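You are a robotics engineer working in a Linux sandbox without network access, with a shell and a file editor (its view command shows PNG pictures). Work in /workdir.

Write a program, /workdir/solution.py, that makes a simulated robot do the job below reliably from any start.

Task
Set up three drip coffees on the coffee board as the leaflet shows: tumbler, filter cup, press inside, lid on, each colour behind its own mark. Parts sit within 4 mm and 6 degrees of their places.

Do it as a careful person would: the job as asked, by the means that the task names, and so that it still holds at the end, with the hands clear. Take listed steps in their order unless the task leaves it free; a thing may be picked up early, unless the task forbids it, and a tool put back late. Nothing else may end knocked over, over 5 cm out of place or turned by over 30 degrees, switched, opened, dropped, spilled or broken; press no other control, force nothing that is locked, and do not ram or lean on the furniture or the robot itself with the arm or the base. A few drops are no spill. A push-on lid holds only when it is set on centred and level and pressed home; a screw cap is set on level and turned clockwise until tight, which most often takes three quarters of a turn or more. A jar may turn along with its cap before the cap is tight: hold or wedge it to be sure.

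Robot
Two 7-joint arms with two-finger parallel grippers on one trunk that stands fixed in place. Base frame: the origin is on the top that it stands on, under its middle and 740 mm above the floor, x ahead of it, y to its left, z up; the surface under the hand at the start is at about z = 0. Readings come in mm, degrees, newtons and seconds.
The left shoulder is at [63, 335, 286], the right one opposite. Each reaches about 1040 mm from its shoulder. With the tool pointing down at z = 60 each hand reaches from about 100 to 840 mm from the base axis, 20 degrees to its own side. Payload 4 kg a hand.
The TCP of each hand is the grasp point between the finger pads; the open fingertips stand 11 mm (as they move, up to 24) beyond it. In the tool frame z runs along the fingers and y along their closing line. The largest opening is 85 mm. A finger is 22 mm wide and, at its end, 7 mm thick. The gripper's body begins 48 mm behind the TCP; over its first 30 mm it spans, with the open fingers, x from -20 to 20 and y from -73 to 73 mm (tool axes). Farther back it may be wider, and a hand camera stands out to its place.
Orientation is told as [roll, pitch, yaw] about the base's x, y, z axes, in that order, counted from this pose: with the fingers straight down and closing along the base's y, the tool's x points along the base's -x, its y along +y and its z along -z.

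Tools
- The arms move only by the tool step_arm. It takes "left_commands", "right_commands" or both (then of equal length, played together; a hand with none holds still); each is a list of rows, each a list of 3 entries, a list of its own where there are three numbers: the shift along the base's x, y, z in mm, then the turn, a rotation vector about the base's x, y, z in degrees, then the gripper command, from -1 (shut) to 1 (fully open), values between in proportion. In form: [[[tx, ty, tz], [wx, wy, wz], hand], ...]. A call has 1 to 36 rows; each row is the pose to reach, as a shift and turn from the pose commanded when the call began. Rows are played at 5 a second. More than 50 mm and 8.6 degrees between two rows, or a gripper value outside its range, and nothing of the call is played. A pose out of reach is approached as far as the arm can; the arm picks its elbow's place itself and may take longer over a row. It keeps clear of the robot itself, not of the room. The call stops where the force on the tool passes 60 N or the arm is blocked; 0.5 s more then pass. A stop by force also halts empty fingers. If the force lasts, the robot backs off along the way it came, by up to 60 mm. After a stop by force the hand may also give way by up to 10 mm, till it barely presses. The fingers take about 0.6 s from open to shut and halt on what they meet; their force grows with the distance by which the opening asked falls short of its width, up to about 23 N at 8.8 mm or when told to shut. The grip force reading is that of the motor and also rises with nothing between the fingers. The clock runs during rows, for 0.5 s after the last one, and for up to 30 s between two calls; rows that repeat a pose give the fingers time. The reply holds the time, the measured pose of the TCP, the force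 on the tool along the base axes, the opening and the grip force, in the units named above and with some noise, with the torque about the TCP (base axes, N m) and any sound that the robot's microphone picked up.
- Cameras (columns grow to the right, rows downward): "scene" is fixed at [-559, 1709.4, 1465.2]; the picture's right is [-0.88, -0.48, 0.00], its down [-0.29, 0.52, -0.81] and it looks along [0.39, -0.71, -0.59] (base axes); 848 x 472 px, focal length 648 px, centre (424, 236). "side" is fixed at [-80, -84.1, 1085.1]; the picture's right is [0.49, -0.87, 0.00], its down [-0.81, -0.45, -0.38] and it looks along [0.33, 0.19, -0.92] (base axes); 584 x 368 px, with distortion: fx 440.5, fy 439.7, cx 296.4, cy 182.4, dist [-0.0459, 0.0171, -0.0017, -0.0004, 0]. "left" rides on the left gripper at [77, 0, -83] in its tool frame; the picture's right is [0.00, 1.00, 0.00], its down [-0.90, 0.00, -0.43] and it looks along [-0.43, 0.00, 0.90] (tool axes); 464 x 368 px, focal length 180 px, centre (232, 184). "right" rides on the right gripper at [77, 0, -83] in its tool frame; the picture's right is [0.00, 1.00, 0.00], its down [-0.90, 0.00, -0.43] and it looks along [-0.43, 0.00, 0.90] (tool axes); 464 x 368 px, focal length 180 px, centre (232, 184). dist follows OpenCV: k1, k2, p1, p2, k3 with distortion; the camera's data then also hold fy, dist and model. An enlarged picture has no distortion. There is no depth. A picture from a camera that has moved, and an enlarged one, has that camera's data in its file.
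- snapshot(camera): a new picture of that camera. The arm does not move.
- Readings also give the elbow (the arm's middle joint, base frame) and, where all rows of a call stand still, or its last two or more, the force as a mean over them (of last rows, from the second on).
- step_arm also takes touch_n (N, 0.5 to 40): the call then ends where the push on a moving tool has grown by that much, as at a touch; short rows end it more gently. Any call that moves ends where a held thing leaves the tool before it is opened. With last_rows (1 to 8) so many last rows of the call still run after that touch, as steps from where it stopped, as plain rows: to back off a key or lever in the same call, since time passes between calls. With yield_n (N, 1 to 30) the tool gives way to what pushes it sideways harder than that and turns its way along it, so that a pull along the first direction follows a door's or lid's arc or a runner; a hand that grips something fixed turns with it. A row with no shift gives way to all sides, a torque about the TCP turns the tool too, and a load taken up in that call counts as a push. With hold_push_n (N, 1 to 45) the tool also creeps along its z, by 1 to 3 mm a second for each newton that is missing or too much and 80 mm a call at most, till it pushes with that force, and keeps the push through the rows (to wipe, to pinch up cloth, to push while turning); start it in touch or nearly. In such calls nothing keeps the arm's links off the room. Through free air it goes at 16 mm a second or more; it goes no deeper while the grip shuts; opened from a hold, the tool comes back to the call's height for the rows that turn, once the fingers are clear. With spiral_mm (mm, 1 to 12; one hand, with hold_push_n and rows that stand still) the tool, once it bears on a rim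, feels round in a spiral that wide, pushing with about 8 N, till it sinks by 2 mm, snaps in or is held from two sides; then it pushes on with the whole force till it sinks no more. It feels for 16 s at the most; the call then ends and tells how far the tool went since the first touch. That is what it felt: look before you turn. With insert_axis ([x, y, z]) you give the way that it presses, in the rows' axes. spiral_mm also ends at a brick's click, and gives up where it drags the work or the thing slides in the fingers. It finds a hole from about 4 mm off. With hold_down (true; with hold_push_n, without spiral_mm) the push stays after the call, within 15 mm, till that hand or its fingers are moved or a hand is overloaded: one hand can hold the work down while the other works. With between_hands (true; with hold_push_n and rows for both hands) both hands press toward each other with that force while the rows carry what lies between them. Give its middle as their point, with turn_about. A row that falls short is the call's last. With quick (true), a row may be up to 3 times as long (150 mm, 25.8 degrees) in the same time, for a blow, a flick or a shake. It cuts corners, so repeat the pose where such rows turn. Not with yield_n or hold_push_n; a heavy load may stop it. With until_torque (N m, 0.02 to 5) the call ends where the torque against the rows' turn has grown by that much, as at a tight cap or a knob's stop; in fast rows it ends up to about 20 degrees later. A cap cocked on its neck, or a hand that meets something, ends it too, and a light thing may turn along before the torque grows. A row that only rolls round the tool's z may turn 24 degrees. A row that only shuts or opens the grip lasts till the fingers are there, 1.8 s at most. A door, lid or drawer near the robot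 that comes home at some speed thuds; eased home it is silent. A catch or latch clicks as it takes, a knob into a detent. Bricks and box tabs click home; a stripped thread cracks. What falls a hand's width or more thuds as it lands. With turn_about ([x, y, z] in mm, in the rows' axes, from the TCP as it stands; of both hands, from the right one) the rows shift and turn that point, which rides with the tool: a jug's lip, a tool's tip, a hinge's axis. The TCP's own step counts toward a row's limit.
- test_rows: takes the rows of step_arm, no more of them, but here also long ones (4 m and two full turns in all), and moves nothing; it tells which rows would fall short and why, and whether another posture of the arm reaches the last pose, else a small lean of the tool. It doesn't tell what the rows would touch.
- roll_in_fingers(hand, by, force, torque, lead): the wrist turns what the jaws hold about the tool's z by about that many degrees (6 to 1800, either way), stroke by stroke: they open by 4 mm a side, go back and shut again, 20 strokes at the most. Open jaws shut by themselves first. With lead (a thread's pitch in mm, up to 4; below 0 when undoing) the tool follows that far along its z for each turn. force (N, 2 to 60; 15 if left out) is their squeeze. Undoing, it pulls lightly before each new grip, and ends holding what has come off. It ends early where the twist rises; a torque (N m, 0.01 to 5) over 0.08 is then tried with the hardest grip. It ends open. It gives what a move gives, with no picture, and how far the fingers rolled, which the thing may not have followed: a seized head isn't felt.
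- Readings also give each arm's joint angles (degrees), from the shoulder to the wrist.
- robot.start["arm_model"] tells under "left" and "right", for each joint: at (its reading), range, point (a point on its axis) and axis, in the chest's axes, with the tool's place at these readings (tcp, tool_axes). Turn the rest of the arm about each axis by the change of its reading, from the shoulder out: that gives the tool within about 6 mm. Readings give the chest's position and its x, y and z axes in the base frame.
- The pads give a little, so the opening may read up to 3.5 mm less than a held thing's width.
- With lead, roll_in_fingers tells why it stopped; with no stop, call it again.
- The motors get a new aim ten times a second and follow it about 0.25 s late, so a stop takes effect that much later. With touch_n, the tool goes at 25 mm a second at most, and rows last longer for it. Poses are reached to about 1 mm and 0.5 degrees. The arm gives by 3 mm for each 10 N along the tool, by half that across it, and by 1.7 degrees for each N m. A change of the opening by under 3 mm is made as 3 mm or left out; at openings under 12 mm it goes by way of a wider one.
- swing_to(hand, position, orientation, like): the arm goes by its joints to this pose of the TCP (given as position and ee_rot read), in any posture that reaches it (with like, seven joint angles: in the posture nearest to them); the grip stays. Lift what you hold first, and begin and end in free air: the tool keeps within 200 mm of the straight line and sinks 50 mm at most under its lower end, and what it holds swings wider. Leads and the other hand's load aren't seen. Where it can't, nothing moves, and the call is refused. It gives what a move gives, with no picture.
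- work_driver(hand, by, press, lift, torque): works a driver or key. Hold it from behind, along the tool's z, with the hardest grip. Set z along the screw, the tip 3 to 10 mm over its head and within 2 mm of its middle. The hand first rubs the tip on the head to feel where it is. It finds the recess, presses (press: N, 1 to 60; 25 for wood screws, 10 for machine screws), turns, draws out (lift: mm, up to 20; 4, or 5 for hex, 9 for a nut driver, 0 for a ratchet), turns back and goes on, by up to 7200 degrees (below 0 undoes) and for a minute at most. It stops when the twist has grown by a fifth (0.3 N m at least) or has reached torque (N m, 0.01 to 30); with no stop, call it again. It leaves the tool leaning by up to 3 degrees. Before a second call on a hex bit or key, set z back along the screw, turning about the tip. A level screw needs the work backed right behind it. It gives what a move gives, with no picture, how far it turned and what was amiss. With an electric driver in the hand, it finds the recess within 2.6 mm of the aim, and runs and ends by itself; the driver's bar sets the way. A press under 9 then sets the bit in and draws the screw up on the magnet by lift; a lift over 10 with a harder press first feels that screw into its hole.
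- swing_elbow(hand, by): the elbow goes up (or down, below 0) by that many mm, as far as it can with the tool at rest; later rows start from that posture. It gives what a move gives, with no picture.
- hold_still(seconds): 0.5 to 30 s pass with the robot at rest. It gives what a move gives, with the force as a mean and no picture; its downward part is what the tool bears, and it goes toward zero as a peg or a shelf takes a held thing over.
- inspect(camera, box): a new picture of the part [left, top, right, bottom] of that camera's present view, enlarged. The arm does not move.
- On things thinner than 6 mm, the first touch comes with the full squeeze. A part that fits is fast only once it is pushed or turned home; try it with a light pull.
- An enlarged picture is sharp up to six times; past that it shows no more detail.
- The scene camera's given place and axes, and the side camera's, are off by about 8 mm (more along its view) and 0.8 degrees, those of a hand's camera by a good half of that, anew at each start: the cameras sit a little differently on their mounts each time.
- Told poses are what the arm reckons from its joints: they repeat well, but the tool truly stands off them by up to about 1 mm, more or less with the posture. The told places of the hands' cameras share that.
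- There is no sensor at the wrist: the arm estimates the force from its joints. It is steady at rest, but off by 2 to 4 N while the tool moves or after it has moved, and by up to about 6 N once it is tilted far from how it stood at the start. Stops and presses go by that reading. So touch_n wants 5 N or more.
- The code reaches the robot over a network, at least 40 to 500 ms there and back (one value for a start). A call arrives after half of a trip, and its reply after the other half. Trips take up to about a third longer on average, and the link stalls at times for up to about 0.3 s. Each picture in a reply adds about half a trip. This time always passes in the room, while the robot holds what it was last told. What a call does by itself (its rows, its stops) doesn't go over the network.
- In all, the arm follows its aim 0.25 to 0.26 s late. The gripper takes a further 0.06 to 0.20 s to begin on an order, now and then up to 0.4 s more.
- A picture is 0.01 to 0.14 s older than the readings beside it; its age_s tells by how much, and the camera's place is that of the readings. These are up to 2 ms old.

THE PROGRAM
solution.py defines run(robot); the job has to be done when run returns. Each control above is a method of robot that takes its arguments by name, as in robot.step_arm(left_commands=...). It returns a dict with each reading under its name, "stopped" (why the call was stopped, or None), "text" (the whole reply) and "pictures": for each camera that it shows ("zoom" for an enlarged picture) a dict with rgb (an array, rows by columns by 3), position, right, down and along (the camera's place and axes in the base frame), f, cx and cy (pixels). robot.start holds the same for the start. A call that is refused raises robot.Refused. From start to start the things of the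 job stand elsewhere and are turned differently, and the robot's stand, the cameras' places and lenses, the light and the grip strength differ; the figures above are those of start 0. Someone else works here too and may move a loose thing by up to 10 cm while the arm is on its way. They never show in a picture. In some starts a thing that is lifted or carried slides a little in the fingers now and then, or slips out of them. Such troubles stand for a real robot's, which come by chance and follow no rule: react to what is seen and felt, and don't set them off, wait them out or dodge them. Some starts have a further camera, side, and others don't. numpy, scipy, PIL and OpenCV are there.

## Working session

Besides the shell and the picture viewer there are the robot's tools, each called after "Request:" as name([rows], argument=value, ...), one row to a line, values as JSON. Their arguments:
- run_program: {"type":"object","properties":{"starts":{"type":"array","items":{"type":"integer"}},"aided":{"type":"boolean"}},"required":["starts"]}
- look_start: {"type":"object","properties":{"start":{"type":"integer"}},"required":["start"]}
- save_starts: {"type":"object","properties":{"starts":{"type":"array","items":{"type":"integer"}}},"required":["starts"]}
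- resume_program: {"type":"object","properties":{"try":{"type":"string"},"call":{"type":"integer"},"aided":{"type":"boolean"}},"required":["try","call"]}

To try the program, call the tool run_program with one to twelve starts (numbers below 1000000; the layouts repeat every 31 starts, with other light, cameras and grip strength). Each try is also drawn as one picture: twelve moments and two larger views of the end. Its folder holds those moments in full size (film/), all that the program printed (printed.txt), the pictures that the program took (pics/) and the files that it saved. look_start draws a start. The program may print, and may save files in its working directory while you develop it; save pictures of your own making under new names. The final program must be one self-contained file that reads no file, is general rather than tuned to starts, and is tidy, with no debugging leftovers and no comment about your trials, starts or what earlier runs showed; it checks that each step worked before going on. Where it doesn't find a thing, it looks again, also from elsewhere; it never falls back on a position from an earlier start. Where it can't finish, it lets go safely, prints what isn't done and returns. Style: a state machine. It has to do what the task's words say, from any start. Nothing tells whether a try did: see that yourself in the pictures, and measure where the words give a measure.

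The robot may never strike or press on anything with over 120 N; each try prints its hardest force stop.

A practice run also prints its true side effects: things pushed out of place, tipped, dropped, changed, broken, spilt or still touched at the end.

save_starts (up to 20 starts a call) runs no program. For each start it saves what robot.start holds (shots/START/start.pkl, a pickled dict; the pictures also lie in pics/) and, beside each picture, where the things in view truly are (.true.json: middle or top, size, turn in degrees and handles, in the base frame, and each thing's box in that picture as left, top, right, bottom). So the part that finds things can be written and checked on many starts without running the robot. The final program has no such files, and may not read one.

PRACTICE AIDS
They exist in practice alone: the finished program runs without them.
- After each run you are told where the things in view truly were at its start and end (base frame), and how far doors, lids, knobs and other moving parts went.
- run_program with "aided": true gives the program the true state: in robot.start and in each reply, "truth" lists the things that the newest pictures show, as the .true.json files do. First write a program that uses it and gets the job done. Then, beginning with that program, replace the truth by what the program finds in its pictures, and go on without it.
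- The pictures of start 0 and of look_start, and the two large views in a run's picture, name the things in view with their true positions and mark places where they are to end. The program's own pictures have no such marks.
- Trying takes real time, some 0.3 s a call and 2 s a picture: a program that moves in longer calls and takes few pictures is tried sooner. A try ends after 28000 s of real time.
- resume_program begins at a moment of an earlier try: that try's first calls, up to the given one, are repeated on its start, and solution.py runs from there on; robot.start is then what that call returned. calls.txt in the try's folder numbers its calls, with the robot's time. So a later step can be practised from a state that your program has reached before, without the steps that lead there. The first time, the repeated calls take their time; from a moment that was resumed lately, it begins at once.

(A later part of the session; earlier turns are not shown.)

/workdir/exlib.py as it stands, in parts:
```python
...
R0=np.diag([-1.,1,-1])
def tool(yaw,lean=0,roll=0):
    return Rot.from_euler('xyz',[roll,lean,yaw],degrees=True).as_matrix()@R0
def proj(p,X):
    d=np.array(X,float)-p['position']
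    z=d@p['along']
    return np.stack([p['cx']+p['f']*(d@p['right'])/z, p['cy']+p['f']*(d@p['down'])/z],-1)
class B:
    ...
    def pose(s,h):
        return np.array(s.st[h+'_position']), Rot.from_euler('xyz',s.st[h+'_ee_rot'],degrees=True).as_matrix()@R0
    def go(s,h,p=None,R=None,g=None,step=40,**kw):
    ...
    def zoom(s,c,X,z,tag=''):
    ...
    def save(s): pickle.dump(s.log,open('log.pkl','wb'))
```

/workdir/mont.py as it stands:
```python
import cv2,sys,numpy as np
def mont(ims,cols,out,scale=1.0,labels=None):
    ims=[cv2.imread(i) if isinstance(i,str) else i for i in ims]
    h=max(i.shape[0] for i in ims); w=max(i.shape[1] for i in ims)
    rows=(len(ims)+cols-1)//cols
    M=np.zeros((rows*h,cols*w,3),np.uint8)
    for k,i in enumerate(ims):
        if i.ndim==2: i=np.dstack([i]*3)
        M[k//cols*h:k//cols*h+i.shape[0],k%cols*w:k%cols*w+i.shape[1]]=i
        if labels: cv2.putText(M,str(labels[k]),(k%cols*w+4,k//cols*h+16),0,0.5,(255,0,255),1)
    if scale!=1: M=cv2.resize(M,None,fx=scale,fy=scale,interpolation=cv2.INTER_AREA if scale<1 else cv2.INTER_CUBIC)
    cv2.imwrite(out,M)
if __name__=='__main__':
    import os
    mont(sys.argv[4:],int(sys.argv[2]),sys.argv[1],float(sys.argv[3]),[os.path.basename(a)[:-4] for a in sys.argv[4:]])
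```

View /workdir/v/a.png

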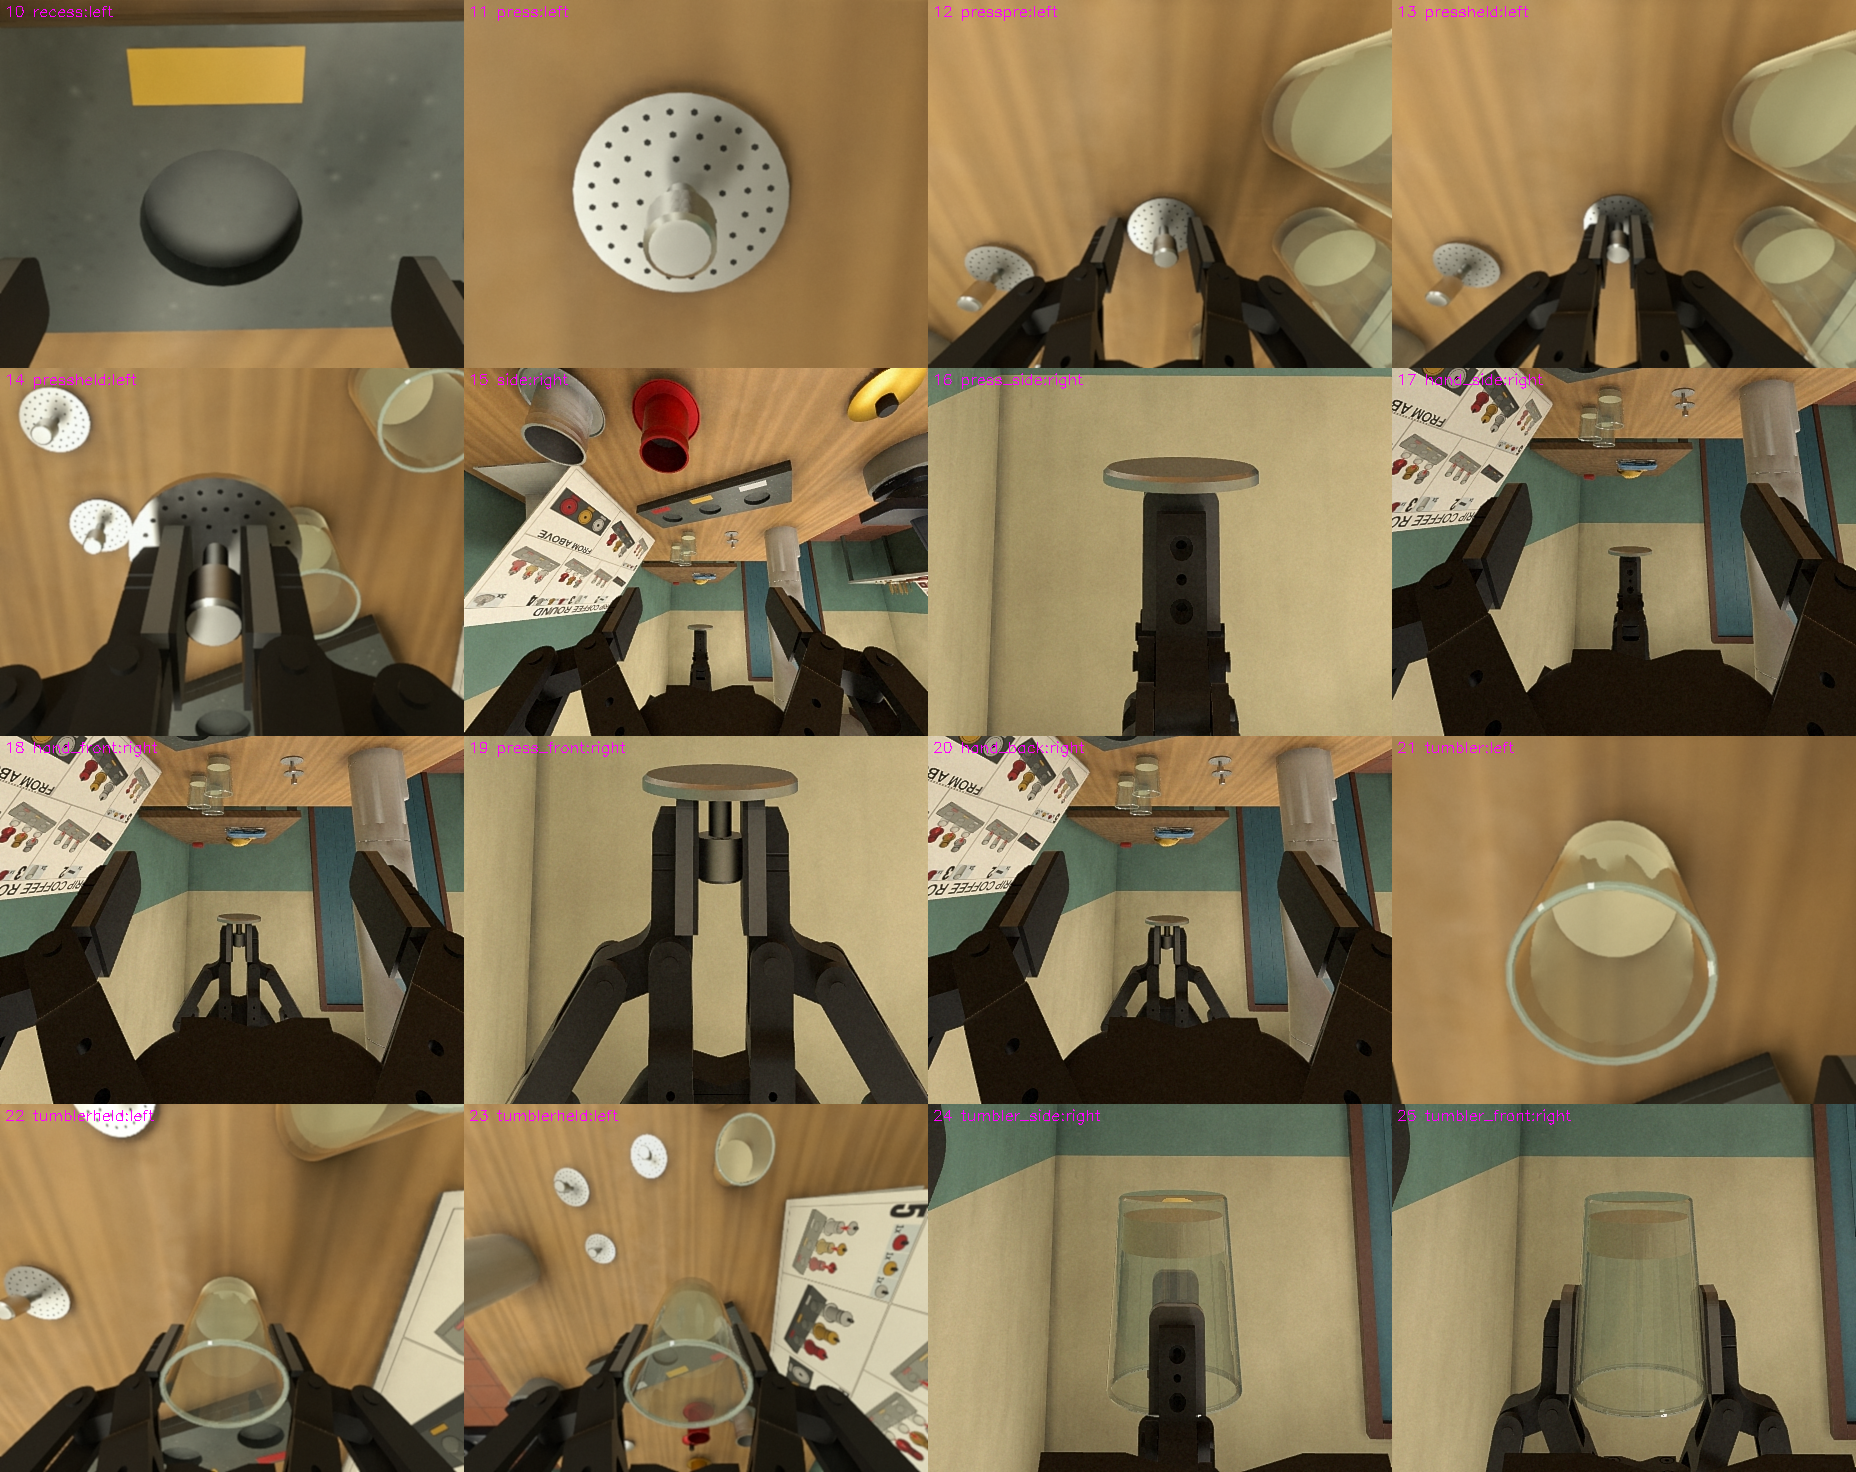

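View /workdir/v/b.png

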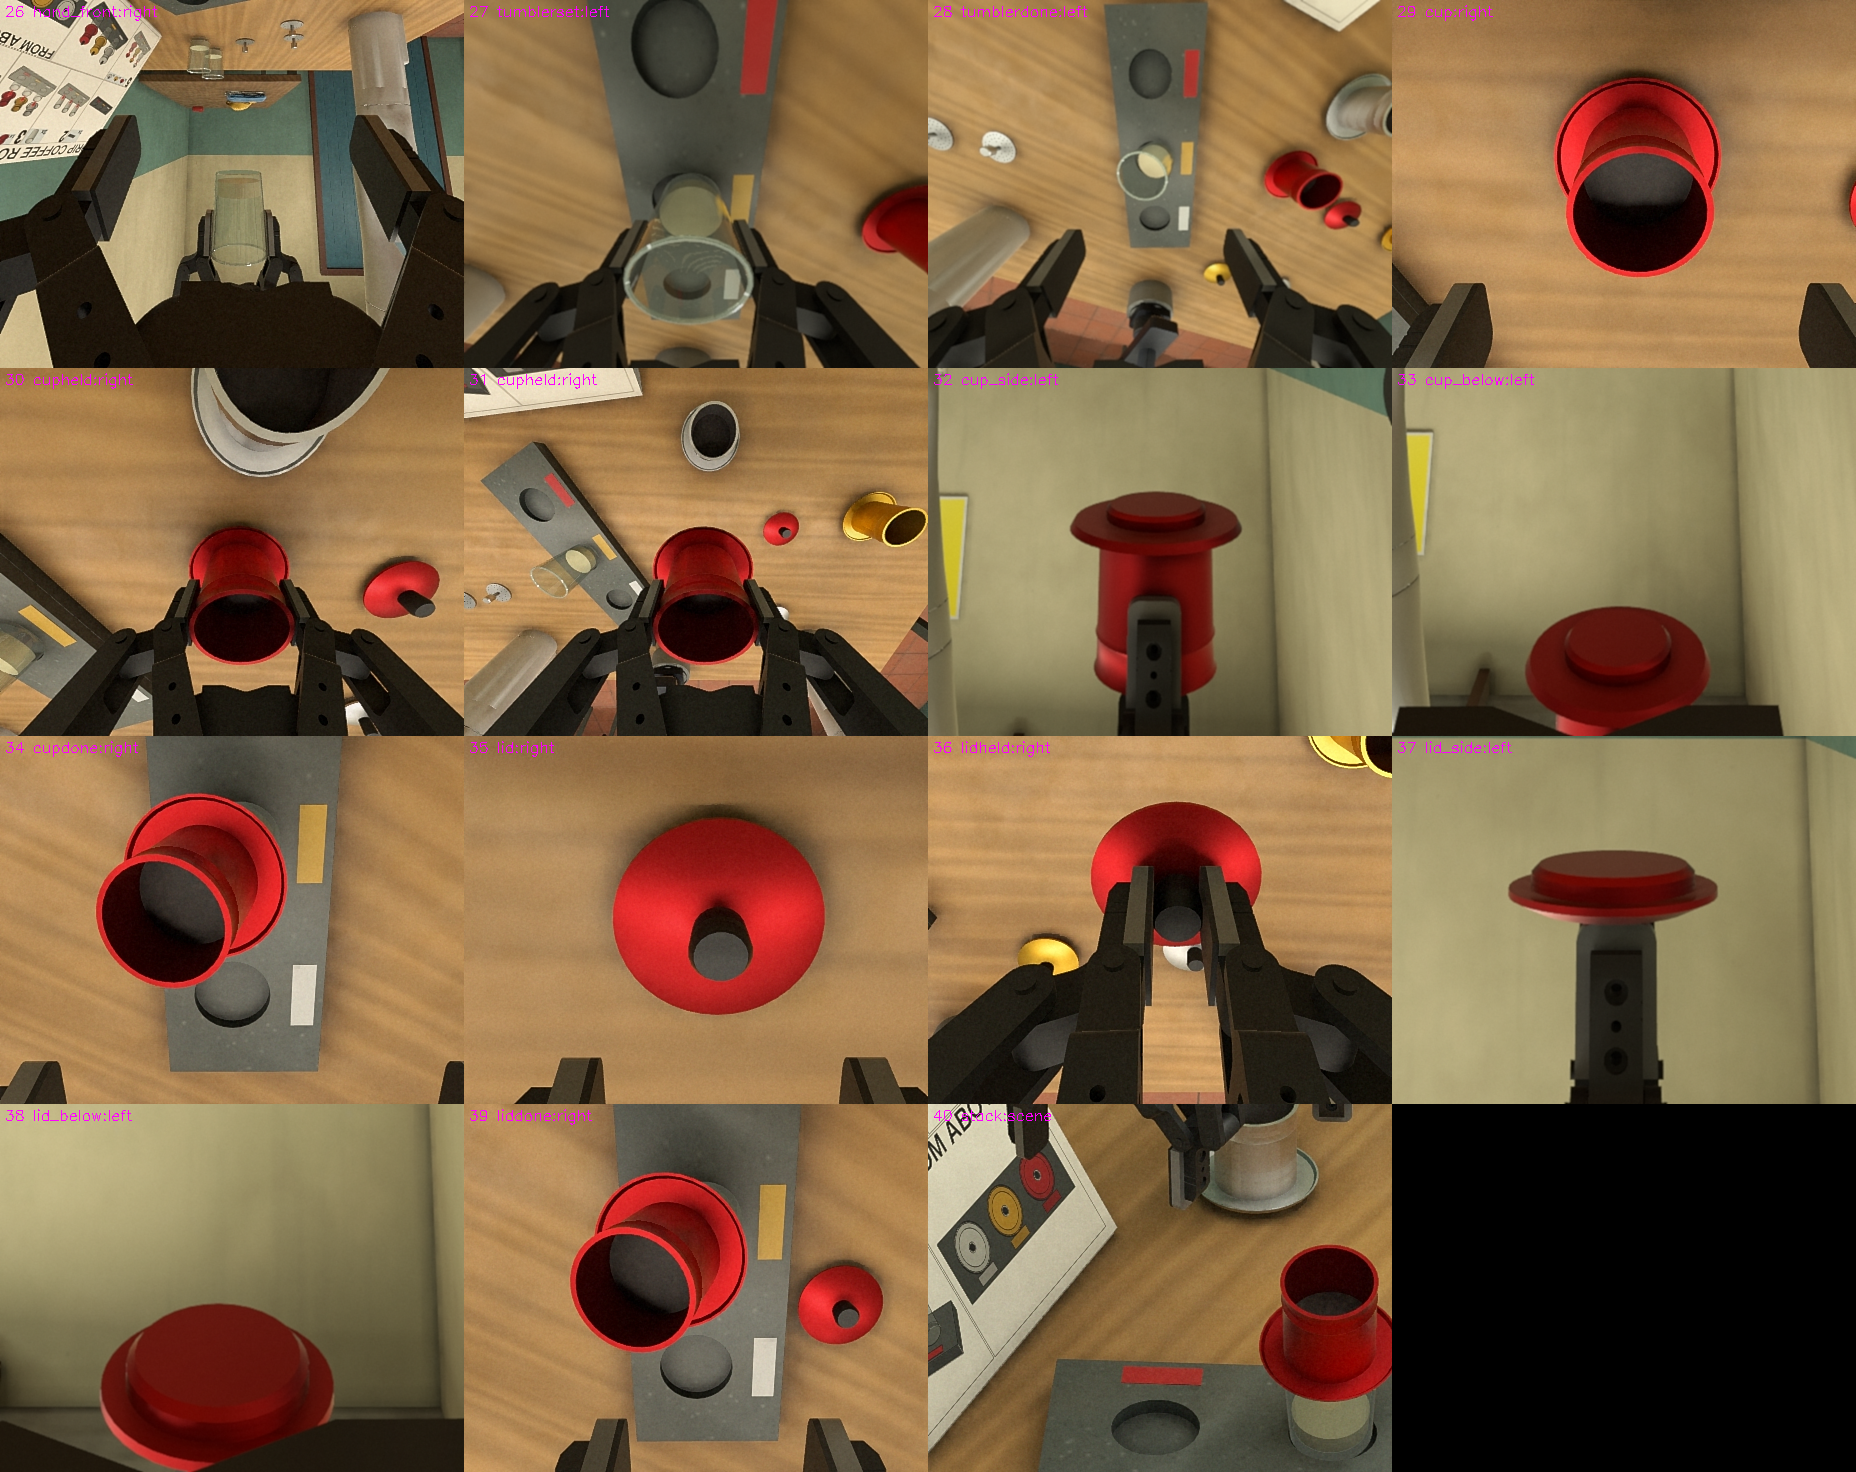

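```bash
cd /workdir; cat > g1.py <<'E'
import pickle,cv2,numpy as np
from exlib import *
from mont import mont
L=pickle.load(open('runs/005_start0/log.pkl','rb'))
def tp(l):
    h=l['tag'].split(':')[1]; s=l['st']
    return np.array(s[h+'_position']), Rot.from_euler('xyz',s[h+'_ee_rot'],degrees=True).as_matrix()@R0
for l in L[:40]:
    p,R=tp(l); c=l['pic']
    C=np.stack([c['right'],c['down'],c['along']],1)
    print(l['tag'],np.round(R.T@(c['position']-p),2),np.round(Rot.from_matrix(R.T@C).as_euler('xyz',degrees=True),2),c['f'])
ims=[]
a=np.radians(26); ex=np.array([np.cos(a),np.sin(a),0]); ey=np.array([-np.sin(a),np.cos(a),0])
u,v=np.meshgrid(np.arange(-190,190,.4),np.arange(-75,75,.4))
X=np.array([310,128,22])+u[...,None]*ex+v[...,None]*ey
for l in L[1:10:2]+[L[10]]:
    q=proj(l['pic'],X).astype('f4')
    im=cv2.remap(l['pic']['rgb'][...,::-1].copy(),q[...,0],q[...,1],cv2.INTER_LINEAR)
    cv2.rectangle(im,(50,50),(900,325),(0,255,0),1)
    ims.append(im)
mont(ims,2,'v/a.png',0.8)
E
python3 g1.py
```

```text
cal-90:left [ 76.99   0.59 -83.53] [-25.48   0.    90.06] 179.5
calz-90:left [ 77.09   0.59 -83.63] [-2.550e+01  2.000e-02  9.006e+01] 448.7
cal-150:left [ 7.738e+01  3.000e-02 -8.267e+01] [-2.553e+01  7.000e-02  8.996e+01] 179.5
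calz-150:left [ 7.729e+01 -2.000e-02 -8.257e+01] [-2.553e+01  5.000e-02  8.994e+01] 448.7
cal-210:left [ 77.32  -0.35 -83.26] [-2.550e+01  3.000e-02  8.991e+01] 179.5
calz-210:left [ 77.31   0.23 -83.07] [-2.549e+01  2.000e-02  9.043e+01] 448.7
cal-270:left [ 76.61  -1.27 -83.74] [-2.545e+01  4.000e-02  8.990e+01] 179.5
calz-270:left [ 76.61  -1.27 -83.64] [-2.545e+01  5.000e-02  8.988e+01] 448.7
cal-330:left [ 76.32  -0.14 -83.23] [-25.5    0.    89.98] 179.5
calz-330:left [ 76.32  -0.14 -83.23] [-25.5    0.    89.95] 448.7
recess:left [ 77.18  -0.25 -84.2 ] [-2.539e+01 -8.000e-02  9.002e+01] 448.7
press:left [ 77.09   0.62 -83.73] [-25.49   0.18  90.08] 897.3
presspre:left [ 77.1    0.88 -82.6 ] [-25.48  -0.13  89.99] 179.5
pressheld:left [ 77.    0.8 -83.3] [-2.551e+01  1.000e-02  9.008e+01] 179.5
pressheld:left [ 77.05   0.85 -83.53] [-2.549e+01 -6.000e-02  9.014e+01] 448.7
side:right [ 76.63   0.66 -83.08] [-2.534e+01  7.000e-02  9.002e+01] 179.5
press_side:right [ 76.48   0.66 -83.21] [-2.530e+01  7.000e-02  8.999e+01] 1077.3
hand_side:right [ 76.48   0.66 -83.21] [-2.530e+01  7.000e-02  8.999e+01] 305.1
hand_front:right [ 76.76   0.8  -83.09] [-25.4   -0.1   90.05] 305.1
press_front:right [ 76.76   0.8  -83.09] [-25.4   -0.1   90.05] 1075.6
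hand_back:right [ 76.76   0.8  -83.09] [-25.4   -0.1   90.06] 305.1
tumbler:left [ 77.21   0.29 -83.47] [-25.55   0.1   90.07] 538.3
tumblerheld:left [ 76.91   0.64 -83.47] [-2.549e+01 -1.000e-02  9.007e+01] 179.5
tumblerheld:left [ 76.97   0.89 -83.3 ] [-2.549e+01  5.000e-02  9.012e+01] 179.5
tumbler_side:right [ 76.91   0.8  -82.95] [-25.5   -0.1   90.06] 717.9
tumbler_front:right [ 76.76   0.8  -83.09] [-25.4   -0.1   90.05] 717.9
hand_front:right [ 76.76   0.8  -83.09] [-25.4   -0.1   90.06] 305.1
tumblerset:left [ 7.739e+01 -2.000e-02 -8.337e+01] [-2.550e+01  5.000e-02  9.006e+01] 179.5
tumblerdone:left [ 77.44   0.62 -83.16] [-25.56  -0.11  90.1 ] 179.5
cup:right [ 76.45   0.55 -83.47] [-2.539e+01 -5.000e-02  9.006e+01] 448.7
cupheld:right [ 76.39   0.33 -82.73] [-25.47  -0.    90.08] 179.5
cupheld:right [ 76.49   0.13 -82.53] [-25.48   0.    90.09] 179.5
cup_side:left [ 76.79   0.95 -82.96] [-25.47  -0.17  90.03] 628.4
cup_below:left [ 76.59   0.6  -83.5 ] [-2.555e+01 -8.000e-02  9.006e+01] 628.0
cupdone:right [ 7.618e+01  1.000e-02 -8.267e+01] [-2.553e+01  9.000e-02  9.006e+01] 538.3
lid:right [ 7.661e+01  5.000e-02 -8.317e+01] [-2.548e+01 -1.000e-02  9.006e+01] 717.9
lidheld:right [ 76.7    0.34 -83.5 ] [-2.546e+01  7.000e-02  9.006e+01] 394.8
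lid_side:left [ 76.48   0.75 -83.21] [-25.43  -0.13  90.03] 1075.6
lid_below:left [ 76.47   0.7  -83.2 ] [-2.550e+01 -4.000e-02  9.006e+01] 1077.3
liddone:right [ 76.6    0.17 -82.53] [-2.552e+01  9.000e-02  9.013e+01] 538.3
```

View /workdir/v/a.png

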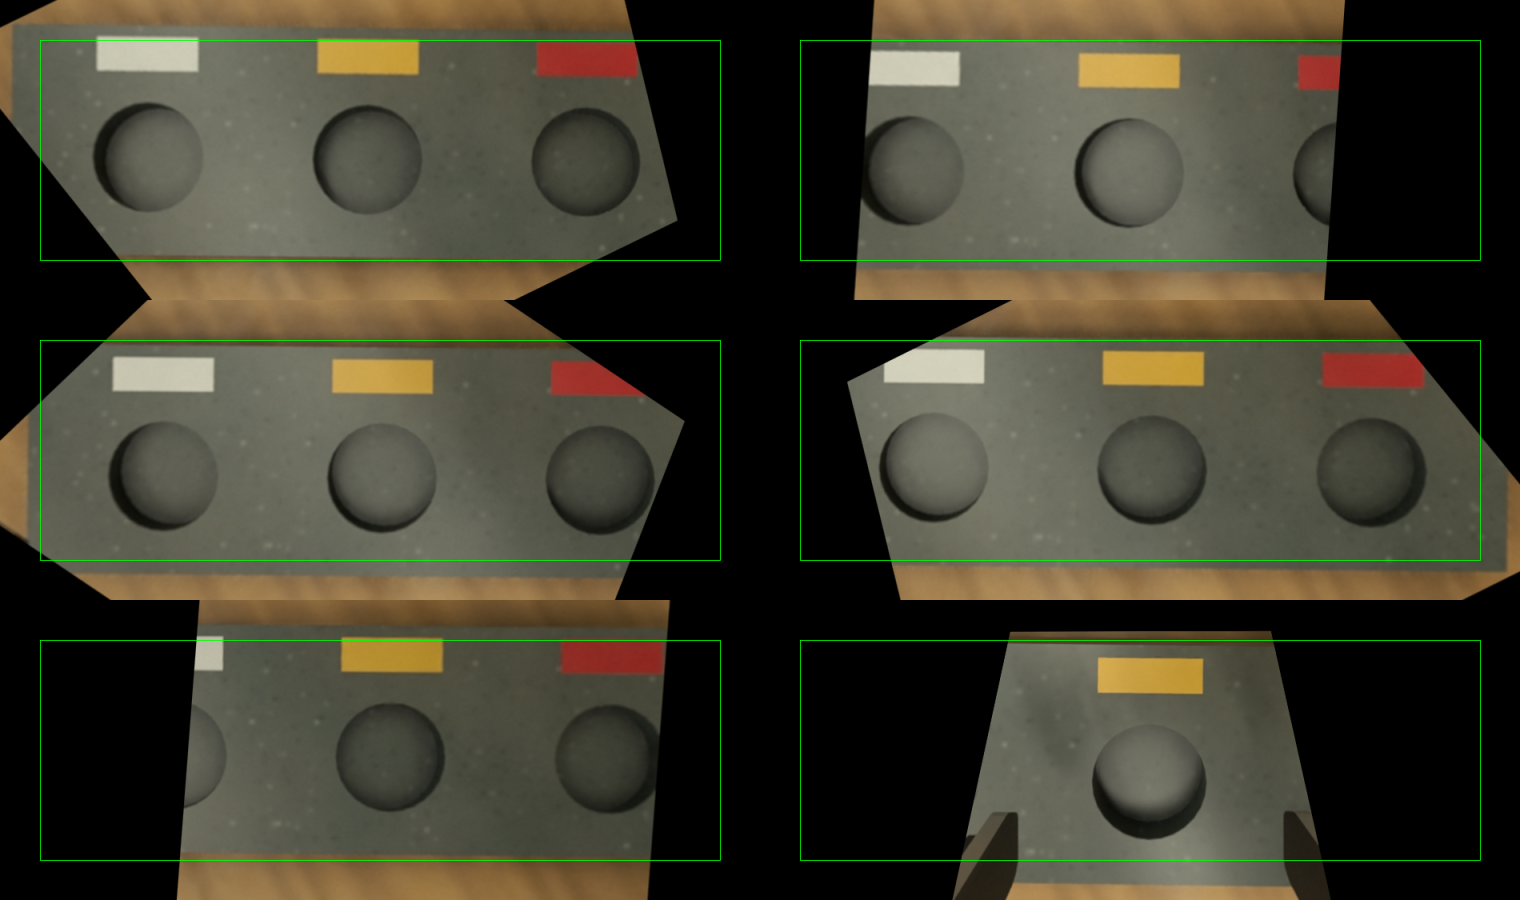

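```bash
cd /workdir; cat > g2.py <<'E'
import pickle,cv2,numpy as np
from exlib import *
from mont import mont
from scipy.optimize import least_squares
from scipy.ndimage import map_coordinates, gaussian_filter1d
np.set_printoptions(precision=2,suppress=True,linewidth=160)
L=pickle.load(open('runs/005_start0/log.pkl','rb'))
def tp(l):
    h=l['tag'].split(':')[1]; s=l['st']
    return np.array(s[h+'_position']), Rot.from_euler('xyz',s[h+'_ee_rot'],degrees=True).as_matrix()@R0
def campose(l,c,mode):
    pic=l['pic']
    if mode=='cam':
        C=np.stack([pic['right'],pic['down'],pic['along']],1); p=pic['position']
    else:
        t,R=tp(l); p=t+R@[77,0,-83]; C=R@Rot.from_euler('xyz',[-25.5,0,90],degrees=True).as_matrix()
    return p+C@c[:3], C@Rot.from_rotvec(c[3:6],degrees=True).as_matrix()
def pr(l,c,mode,X):
    p,C=campose(l,c,mode); d=(X-p)@C; pic=l['pic']
    return d[...,:2]/d[...,2:]*pic['f']+[pic['cx'],pic['cy']]
def model(g):
    pitch,my,mw,mh,ry,rr,hw=g
    P=[];N=[];K=[]
    for k in(-1,0,1):
        for t in np.linspace(-.8,.8,12):
            for s in(-1,1): P.append([k*pitch+t*mw,my+s*mh]);N.append([0,s]);K.append(0)
        for t in np.linspace(-.7,.7,6):
            for s in(-1,1): P.append([k*pitch+s*mw,my+t*mh]);N.append([s,0]);K.append(0)
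        for a in np.arange(0,360,10):
            n=np.array([np.cos(np.radians(a)),np.sin(np.radians(a))]); P.append([k*pitch,ry]+rr*n);N.append(n);K.append(1)
    for t in np.linspace(-160,160,20):
        for s in(-1,1): P.append([t,s*hw]);N.append([0,s]);K.append(2)
    for t in np.linspace(-50,50,10):
        for s in(-1,1): P.append([s*170,t]);N.append([s,0]);K.append(2)
    return np.array(P),np.array(N,float),np.array(K)
def world(b,P,z=22):
    a=np.radians(b[2]); Rz=np.array([[np.cos(a),-np.sin(a)],[np.sin(a),np.cos(a)]])
    return np.c_[P@Rz.T+b[:2],np.full(len(P),z)]
def edges(im,q,n,w):
    t=np.arange(-w,w+.01,.5); S=q[:,None]+t[None,:,None]*n[:,None]
    pf=np.stack([map_coordinates(im[...,c].astype(float),[S[...,1]-.5,S[...,0]-.5],order=1,cval=np.nan) for c in range(3)],-1)
    g=np.linalg.norm(gaussian_filter1d(pf,1.6,axis=1,order=1),axis=-1)
    ok=~np.isnan(g).any(1); g=np.nan_to_num(g); i=g[:,1:-1].argmax(1)+1; r=np.arange(len(q))
    a,b,c=g[r,i-1],g[r,i],g[r,i+1]; d=t[i]+.5*np.clip(.5*(a-c)/np.minimum(a-2*b+c,-1e-9),-1,1)
    return q+d[:,None]*n, ok&(b>2.5)
if __name__=='__main__':
  V=L[1:10:2]+[L[10]]+L[0:10:2]
  for mode in('cam','tcp'):
    x=np.r_[0,0,5,0,0,0, 310,128,26.5, 106,-44,24.5,8,6,26.5,55]
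    x[:3]=[-4,-3,6]
    def shift(x,w):
        P,N,K=model(x[9:]); obs=[]
        for l in V:
            q=pr(l,x,mode,world(x[6:9],P)); t=pr(l,x,mode,world(x[6:9],P+N[:,::-1]*[1,-1]*.1))-q
            n=t[:,::-1]*[1,-1]; n/=np.linalg.norm(n,axis=1)[:,None]
            e,ok=edges(l['pic']['rgb'],q,n,max(2,w*l['pic']['f']/280)); obs.append((e,n,ok))
        return obs
    for w in(9,7,5,3,2,2):
        obs=shift(x,w)
        def res(x,split=False):
            P,N,K=model(x[9:]); X=world(x[6:9],P)
            r=[(((pr(l,x,mode,X)-e)*n).sum(1)*280/l['pic']['f'])[ok] for l,(e,n,ok) in zip(V,obs)]
            return r if split else np.concatenate(r)
        s=least_squares(res,x,loss='cauchy',f_scale=w/6); x=s.x
    print(mode,x,np.array([np.median(np.abs(r)) for r in res(x,True)]))
    # per-view camera shift
    P,N,K=model(x[9:]); X=world(x[6:9],P)
    for l,(e,n,ok) in zip(V,obs):
        f=lambda d:(((pr(l,x,mode,X+d)-e)*n).sum(1)*280/l['pic']['f'])[ok]
        s=least_squares(f,np.zeros(3),loss='cauchy',f_scale=.2); print('  ',l['tag'],s.x,np.median(abs(s.fun)).round(2), campose(l,x,'cam')[0]-campose(l,x,'tcp')[0])
    ims=[]
    for l in V[:6]:
        im=cv2.resize(l['pic']['rgb'][...,::-1].copy(),None,fx=1.3,fy=1.3)
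        for u in pr(l,x,mode,X)*1.3: cv2.circle(im,tuple(np.int32(u-.5)),1,(255,0,255),-1)
        ims.append(im)
    if mode=='cam': mont(ims,3,'v/a.png')
E
python3 g2.py
```

```text
cam [  5.55  -5.14   8.79   0.27  -0.54   1.25 310.28 127.07  25.21 105.08 -41.06  24.28   8.26   7.95  26.16  54.95] [0.18 0.13 0.16 0.13 0.11 0.4  0.21 0.18 0.16 0.18 0.17]
   calz-90:left [-0.01  0.02  0.26] 0.17 [0.59 0.08 0.63]
   calz-150:left [0.05 0.01 0.22] 0.12 [ 0.25  0.16 -0.43]
   calz-210:left [ 0.18  0.18 -0.45] 0.11 [ 0.11 -0.34  0.07]
   calz-270:left [-0.02 -0.01 -0.18] 0.11 [1.27 0.35 0.64]
   calz-330:left [-0.14 -0.    0.09] 0.1 [0.65 0.22 0.23]
   recess:left [0.29 0.08 0.19] 0.15 [ 0.32 -0.05  1.2 ]
   cal-90:left [-0.06 -0.06 -0.  ] 0.22 [ 0.59 -0.01  0.53]
   cal-150:left [-0.02 -0.09  0.03] 0.17 [ 0.35  0.15 -0.33]
   cal-210:left [ 0.09  0.08 -0.24] 0.16 [0.46 0.14 0.27]
   cal-270:left [-0.06  0.04 -0.15] 0.16 [1.27 0.36 0.74]
   cal-330:left [-0.08  0.01  0.11] 0.16 [0.66 0.23 0.23]
tcp [ -2.85  -5.3    8.42   0.22   2.11  -4.26 309.84 126.99  31.31 105.14 -41.1   24.35   8.29   7.97  26.17  54.96] [0.19 0.2  0.44 0.19 0.13 0.39 0.24 0.17 0.24 0.3  0.15]
   calz-90:left [ 0.07 -0.08 -0.15] 0.19 [0.59 0.09 0.63]
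   calz-150:left [0.2  0.19 0.84] 0.13 [ 0.24  0.15 -0.44]
   calz-210:left [ 0.47 -0.04  0.19] 0.38 [ 0.17 -0.38  0.07]
   calz-270:left [-0.26  0.1  -0.51] 0.11 [1.27 0.37 0.64]
   calz-330:left [-0.1  -0.15  0.1 ] 0.11 [0.66 0.23 0.23]
   recess:left [ 0.28  0.31 -0.35] 0.13 [ 0.33 -0.05  1.21]
   cal-90:left [ 0.01 -0.13 -0.11] 0.24 [ 0.59 -0.    0.53]
   cal-150:left [-0.04  0.04  0.52] 0.17 [ 0.35  0.15 -0.34]
   cal-210:left [ 0.23  0.14 -0.26] 0.19 [0.45 0.15 0.26]
   cal-270:left [-0.35  0.15 -0.56] 0.2 [1.27 0.37 0.74]
   cal-330:left [-0.04 -0.05  0.14] 0.14 [0.66 0.23 0.23]
```

```bash
cd /workdir; sed -i "s/^        print(h,'go'.*/        print(h,np.round(p,1),'err',np.round(q-p,1),(s.st['stopped'] or '')[:60],s.st[h+'_opening'],s.st[h+'_wrist_force']) if (kw or g is not None or s.st['stopped'] or np.abs(q-p).max()>2) else 0/" exlib.py; cat exlib.py > solution.py; cat >> solution.py <<'E'
def run(robot):
    b=B(robot)
    try: main(b)
    finally: b.save()
def fine(b,h,p,R):
    for i in range(2):
        b.go(h,p,R)
    b.st=b.r.hold_still(seconds=1)
    print('fine',np.round(b.pose(h)[0]-p,1))
def main(b):
    L,R='left','right'
    b.go(R,[330,-300,330],tool(-40))
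    b.go(L,[330,400,330],tool(-90))
    for h in (L,R):
        for yaw,dx,dy,z in ((-64,0,0,250),(-154,50,0,130),(-244,0,40,250),(-300,-40,-30,170)):
            b.go(h,[310+dx,128+dy,z],tool(yaw))
            a=b.pose(h)[0]
            b.st=b.r.hold_still(seconds=1); c=b.pose(h)[0]
            p=b.zoom(h,[310,128,22],1.8,f'cal')
            b.st=b.r.hold_still(seconds=1); d=b.pose(h)[0]
            print('settle',np.round(a-[310+dx,128+dy,z],1),np.round(c-a,1),np.round(d-c,1),np.round(b.pose(h)[1].T@(p['position']-d),2))
        b.go(h,[330,400 if h==L else -300,330],tool(-180))
    r=b.r.snapshot(camera='left'); print(r.keys())
    # hand geometry
    b.go(L,[330,150,200],tool(-180))
    b.go(R,[330,-200,330],tool(-270,0))
    b.go(R,[330,-170,430],tool(-270,-64.5))
    b.zoom(R,[330,150,310],2,'hand')
    b.go(L,[330,150,200],tool(-90),g=-0.65)
    b.zoom(R,[330,150,310],2,'hand')
    b.go(L,g=1)
    b.zoom(R,[330,150,310],2,'hand')
    b.go(R,[330,-200,330],tool(-270,0))
    # side views
    b.go(R,[330,-300,330],tool(-180))
    b.go(L,[250,300,250],tool(-180))
    b.go(L,[300,60,250],tool(-90))
    b.go(L,[330,50,90],tool(-90,-45))
    b.zoom(L,[373,-75,33],2.6,'cup')
    b.zoom(L,[132,-98,15],5,'lid')
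    b.go(L,[300,60,250],tool(-90))
    b.go(L,[400,420,250],tool(-180))
    b.go(R,[280,100,250],tool(-270))
    b.go(R,[280,200,90],tool(-270,-45))
    b.zoom(R,[367,338,39],2.8,'tumbler')
    b.zoom(R,[216,350,15],6,'press')
    b.go(R,[280,100,250],tool(-270))
    b.go(R,[330,-300,330],tool(-180))
    S=np.array([310.1,127.2])+8*np.array([-np.sin(np.radians(26.4)),np.cos(np.radians(26.4))])
    def move(h,src,zg,zs,op,yp,zh,tag):
        b.go(h,[*src,250],tool(yp),g=op)
        b.go(h,[*src,zg+70])
        b.zoom(h,[*src,zg/2],2.5,tag+'pre')
        fine(b,h,[*src,zg],tool(yp))
        b.go(h,g=-1)
        b.go(h,[*src,250])
        b.zoom(h,[*src,225],2,tag+'held')
        b.go(h,[*S,280],tool(-154))
        fine(b,h,[*S,zh],tool(-154))
        b.zoom(h,[*S,zh-30],2,tag+'over')
        b.go(h,[*S,zs],step=3,touch_n=6)
        b.zoom(h,[*S,zs-20],2,tag+'set')
        b.go(h,g={'press':-0.55}.get(tag,op))
        b.go(h,[*S,zh+60])
        r=b.r.snapshot(camera='scene'); print([(t['name'],t['centre'],t['tilt']) for t in r['truth'] if np.hypot(*(t['centre'][:2]-S))<20])
        b.zoom(h,[*S,zs-20],2.5,tag+'done')
        b.go(h,[*S,280])
        b.go(h,[330,400 if h==L else -300,330],tool(-180))
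    move(L,[367,338],60,60,1,-90,100,'tumbler')
    move(R,[373,-75],50,120,1,-180,165,'cup')
    move(L,[309,473],44,130,-0.2,-90,215,'press')
    move(R,[353,-215],42,170,-0.2,-180,220,'lid')
E
```

```text
(no output)
```

Request:
run_program(starts=[0], aided=true)

```text
start 0: the program ran to its end; ended at 306 s after 148 calls; force stops 0; side effects: none; picture: runs/006_start0/film.png
truly, at the start (base frame, mm): coffee board middle [310.0, 128.0, 11.0], turned 26.0 degrees; milk tumbler middle [367.0, 338.0, 39.0], turned -62.0 degrees; filter cup middle [488.0, -89.0, 33.0], turned -57.0 degrees; filter press middle [216.0, 350.0, 15.0], turned 29.0 degrees; filter lid middle [150.0, -241.0, 15.0], turned -82.0 degrees; milk tumbler middle [419.0, 462.0, 39.0], turned -80.0 degrees; filter cup middle [374.0, -356.0, 33.0], turned -68.0 degrees; filter press middle [196.0, 437.0, 15.0], turned -59.0 degrees; filter lid middle [132.0, -98.0, 15.0], turned -89.0 degrees; milk tumbler middle [392.0, 544.0, 39.0], turned -88.0 degrees; filter cup middle [373.0, -75.0, 33.0], turned -93.0 degrees; filter press middle [309.0, 473.0, 15.0], turned -84.0 degrees; filter lid middle [353.0, -215.0, 15.0], turned -81.0 degrees; leaflet middle [616.0, 219.0, 133.0], turned -85.0 degrees
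truly, at the end (base frame, mm): coffee board middle [310.0, 128.0, 11.0], turned 26.0 degrees; milk tumbler middle [290.0, 369.0, 27.0], turned -109.0 degrees; filter cup middle [488.0, -89.0, 33.0], turned -57.0 degrees; filter press middle [216.0, 350.0, 15.0], turned 29.0 degrees; filter lid middle [150.0, -241.0, 15.0], turned -82.0 degrees; milk tumbler middle [419.0, 462.0, 39.0], turned -80.0 degrees; filter cup middle [374.0, -356.0, 33.0], turned -68.0 degrees; filter press middle [196.0, 437.0, 15.0], turned -59.0 degrees; filter lid middle [132.0, -98.0, 15.0], turned -89.0 degrees; milk tumbler middle [392.0, 544.0, 39.0], turned -88.0 degrees; filter cup middle [306.0, 137.0, 49.0], turned -68.0 degrees; filter press middle [306.0, 136.0, 59.0], turned -143.0 degrees; filter lid middle [306.0, 138.0, 91.0], turned -55.0 degrees; leaflet middle [616.0, 219.0, 133.0], turned -85.0 degrees
-0.1 -0.2  0.5] [0. 0. 0.] [ 77.7   -0.11 -83.17]
settle [-0.5  0.4  0.9] [ 0.2 -0.2 -0.4] [0. 0. 0.] [ 77.05  -0.77 -83.2 ]
settle [ 0.   0.3 -0.6] [0.3 0.2 0.2] [0. 0. 0.] [ 76.35  -0.53 -83.54]
settle [ 0.6 -0.5  0.4] [-0.1  0.  -0.1] [0. 0. 0.] [ 76.71  -0.36 -83.  ]
settle [-0.5  0.2 -0.5] [ 0.1 -0.1  0.4] [0.  0.  0.1] [ 76.48   0.23 -82.9 ]
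settle [-0.6  0.6 -0.5] [ 0.1  0.  -0.2] [0. 0. 0.] [ 76.57   0.57 -83.27]
settle [ 0.2 -0.2  0.1] [0.4 0.3 0.3] [0. 0. 0.] [ 77.39   0.23 -82.87]
dict_keys(['stopped', 'text', 'taken', 'truth', 'pictures'])
left [330. 150. 200.] err [-0.1 -0.3  0.3]  15.4 [-1.1, 0.3, -0.4]
left [329.9 149.7 200.3] err [0. 0. 0.]  85.1 [-1.1, 0.3, -0.3]
left [367. 338. 250.] err [ 0.2  0.  -0.1]  85.1 [0.9, 0.9, 0.2]
fine [0.2 0.5 0.4]
left [367.2 338.5  60.4] err [ 0.6 -0.5 -0.4]  57.3 [-1.2, 0.7, -0.3]
left [367. 338. 250.] err [  0.    0.4 -18.3] stopped in row 5 (left hand): the held thing left the tool;  0.0 [0.4, -1.3, 1.0]
fine [-0.1 -0.1  0.1]
left [306.5 134.4  60. ] err [-0.2  0.3 -0.6]  0.0 [-1.6, -1.5, 1.6]
left [306.3 134.7  59.4] err [ 0.2 -0.1  0.4]  85.1 [-1.6, -1.5, 1.7]
[('coffee board', [310.0, 128.0, 11.0], 0)]
right [373. -75. 250.] err [ 0.2 -0.8  0.9]  85.1 [0.3, -1.1, -0.3]
fine [ 0.  -0.3  0.1]
right [373.  -75.3  50.1] err [ 0.   0.  -0.1]  57.0 [1.4, -1.6, 0.7]
fine [-0.4 -0.3 -0.6]
right [306.5 134.4 120. ] err [0.4 0.3 0.3]  57.0 [1.0, -0.4, -0.2]
right [306.9 134.7 120.3] err [ 0.1 -0.1 -0.2]  85.1 [0.9, -1.6, 0.6]
[('coffee board', [310.0, 128.0, 11.0], 0), ('filter cup', [306.0, 137.0, 49.0], 0)]
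left [309. 473. 250.] err [-0.5 -0.7  0.5]  34.6 [-0.3, 0.5, 0.1]
fine [0.1 0.8 1. ]
left [309.1 473.8  45. ] err [0. 0. 0.]  14.4 [-0.5, -0.7, 1.1]
fine [-0.3 -0.4 -0.4]
left [306.5 134.4 130. ] err [0.2 0.4 0.7]  14.1 [1.4, 0.8, 0.4]
left [306.7 134.8 130.7] err [ 0.   0.  -0.1]  19.2 [1.4, 0.8, 0.7]
[('coffee board', [310.0, 128.0, 11.0], 0), ('filter cup', [306.0, 137.0, 49.0], 0), ('filter press', [307.0, 135.0, 59.0], 0)]
right [ 353. -215.  250.] err [-0.7 -1.3 -0.1]  34.6 [0.5, -1.4, 0.2]
fine [0.6 0.7 0.3]
right [ 353.6 -214.3   42.3] err [0. 0. 0.]  16.3 [0.1, -0.9, 0.6]
fine [-0.2  0.   0.1]
right [306.5 134.4 170. ] err [ 0.6 -0.7 -1.1]  16.3 [1.3, -0.6, 1.0]
right [307.1 133.7 168.9] err [-0.2  0.5  0.9]  34.6 [1.6, -0.9, 1.0]
[('coffee board', [310.0, 128.0, 11.0], 0), ('filter cup', [306.0, 137.0, 49.0], 0), ('filter press', [306.0, 136.0, 59.0], 0), ('filter lid', [306.0, 138.0, 91.0], 0)]
```

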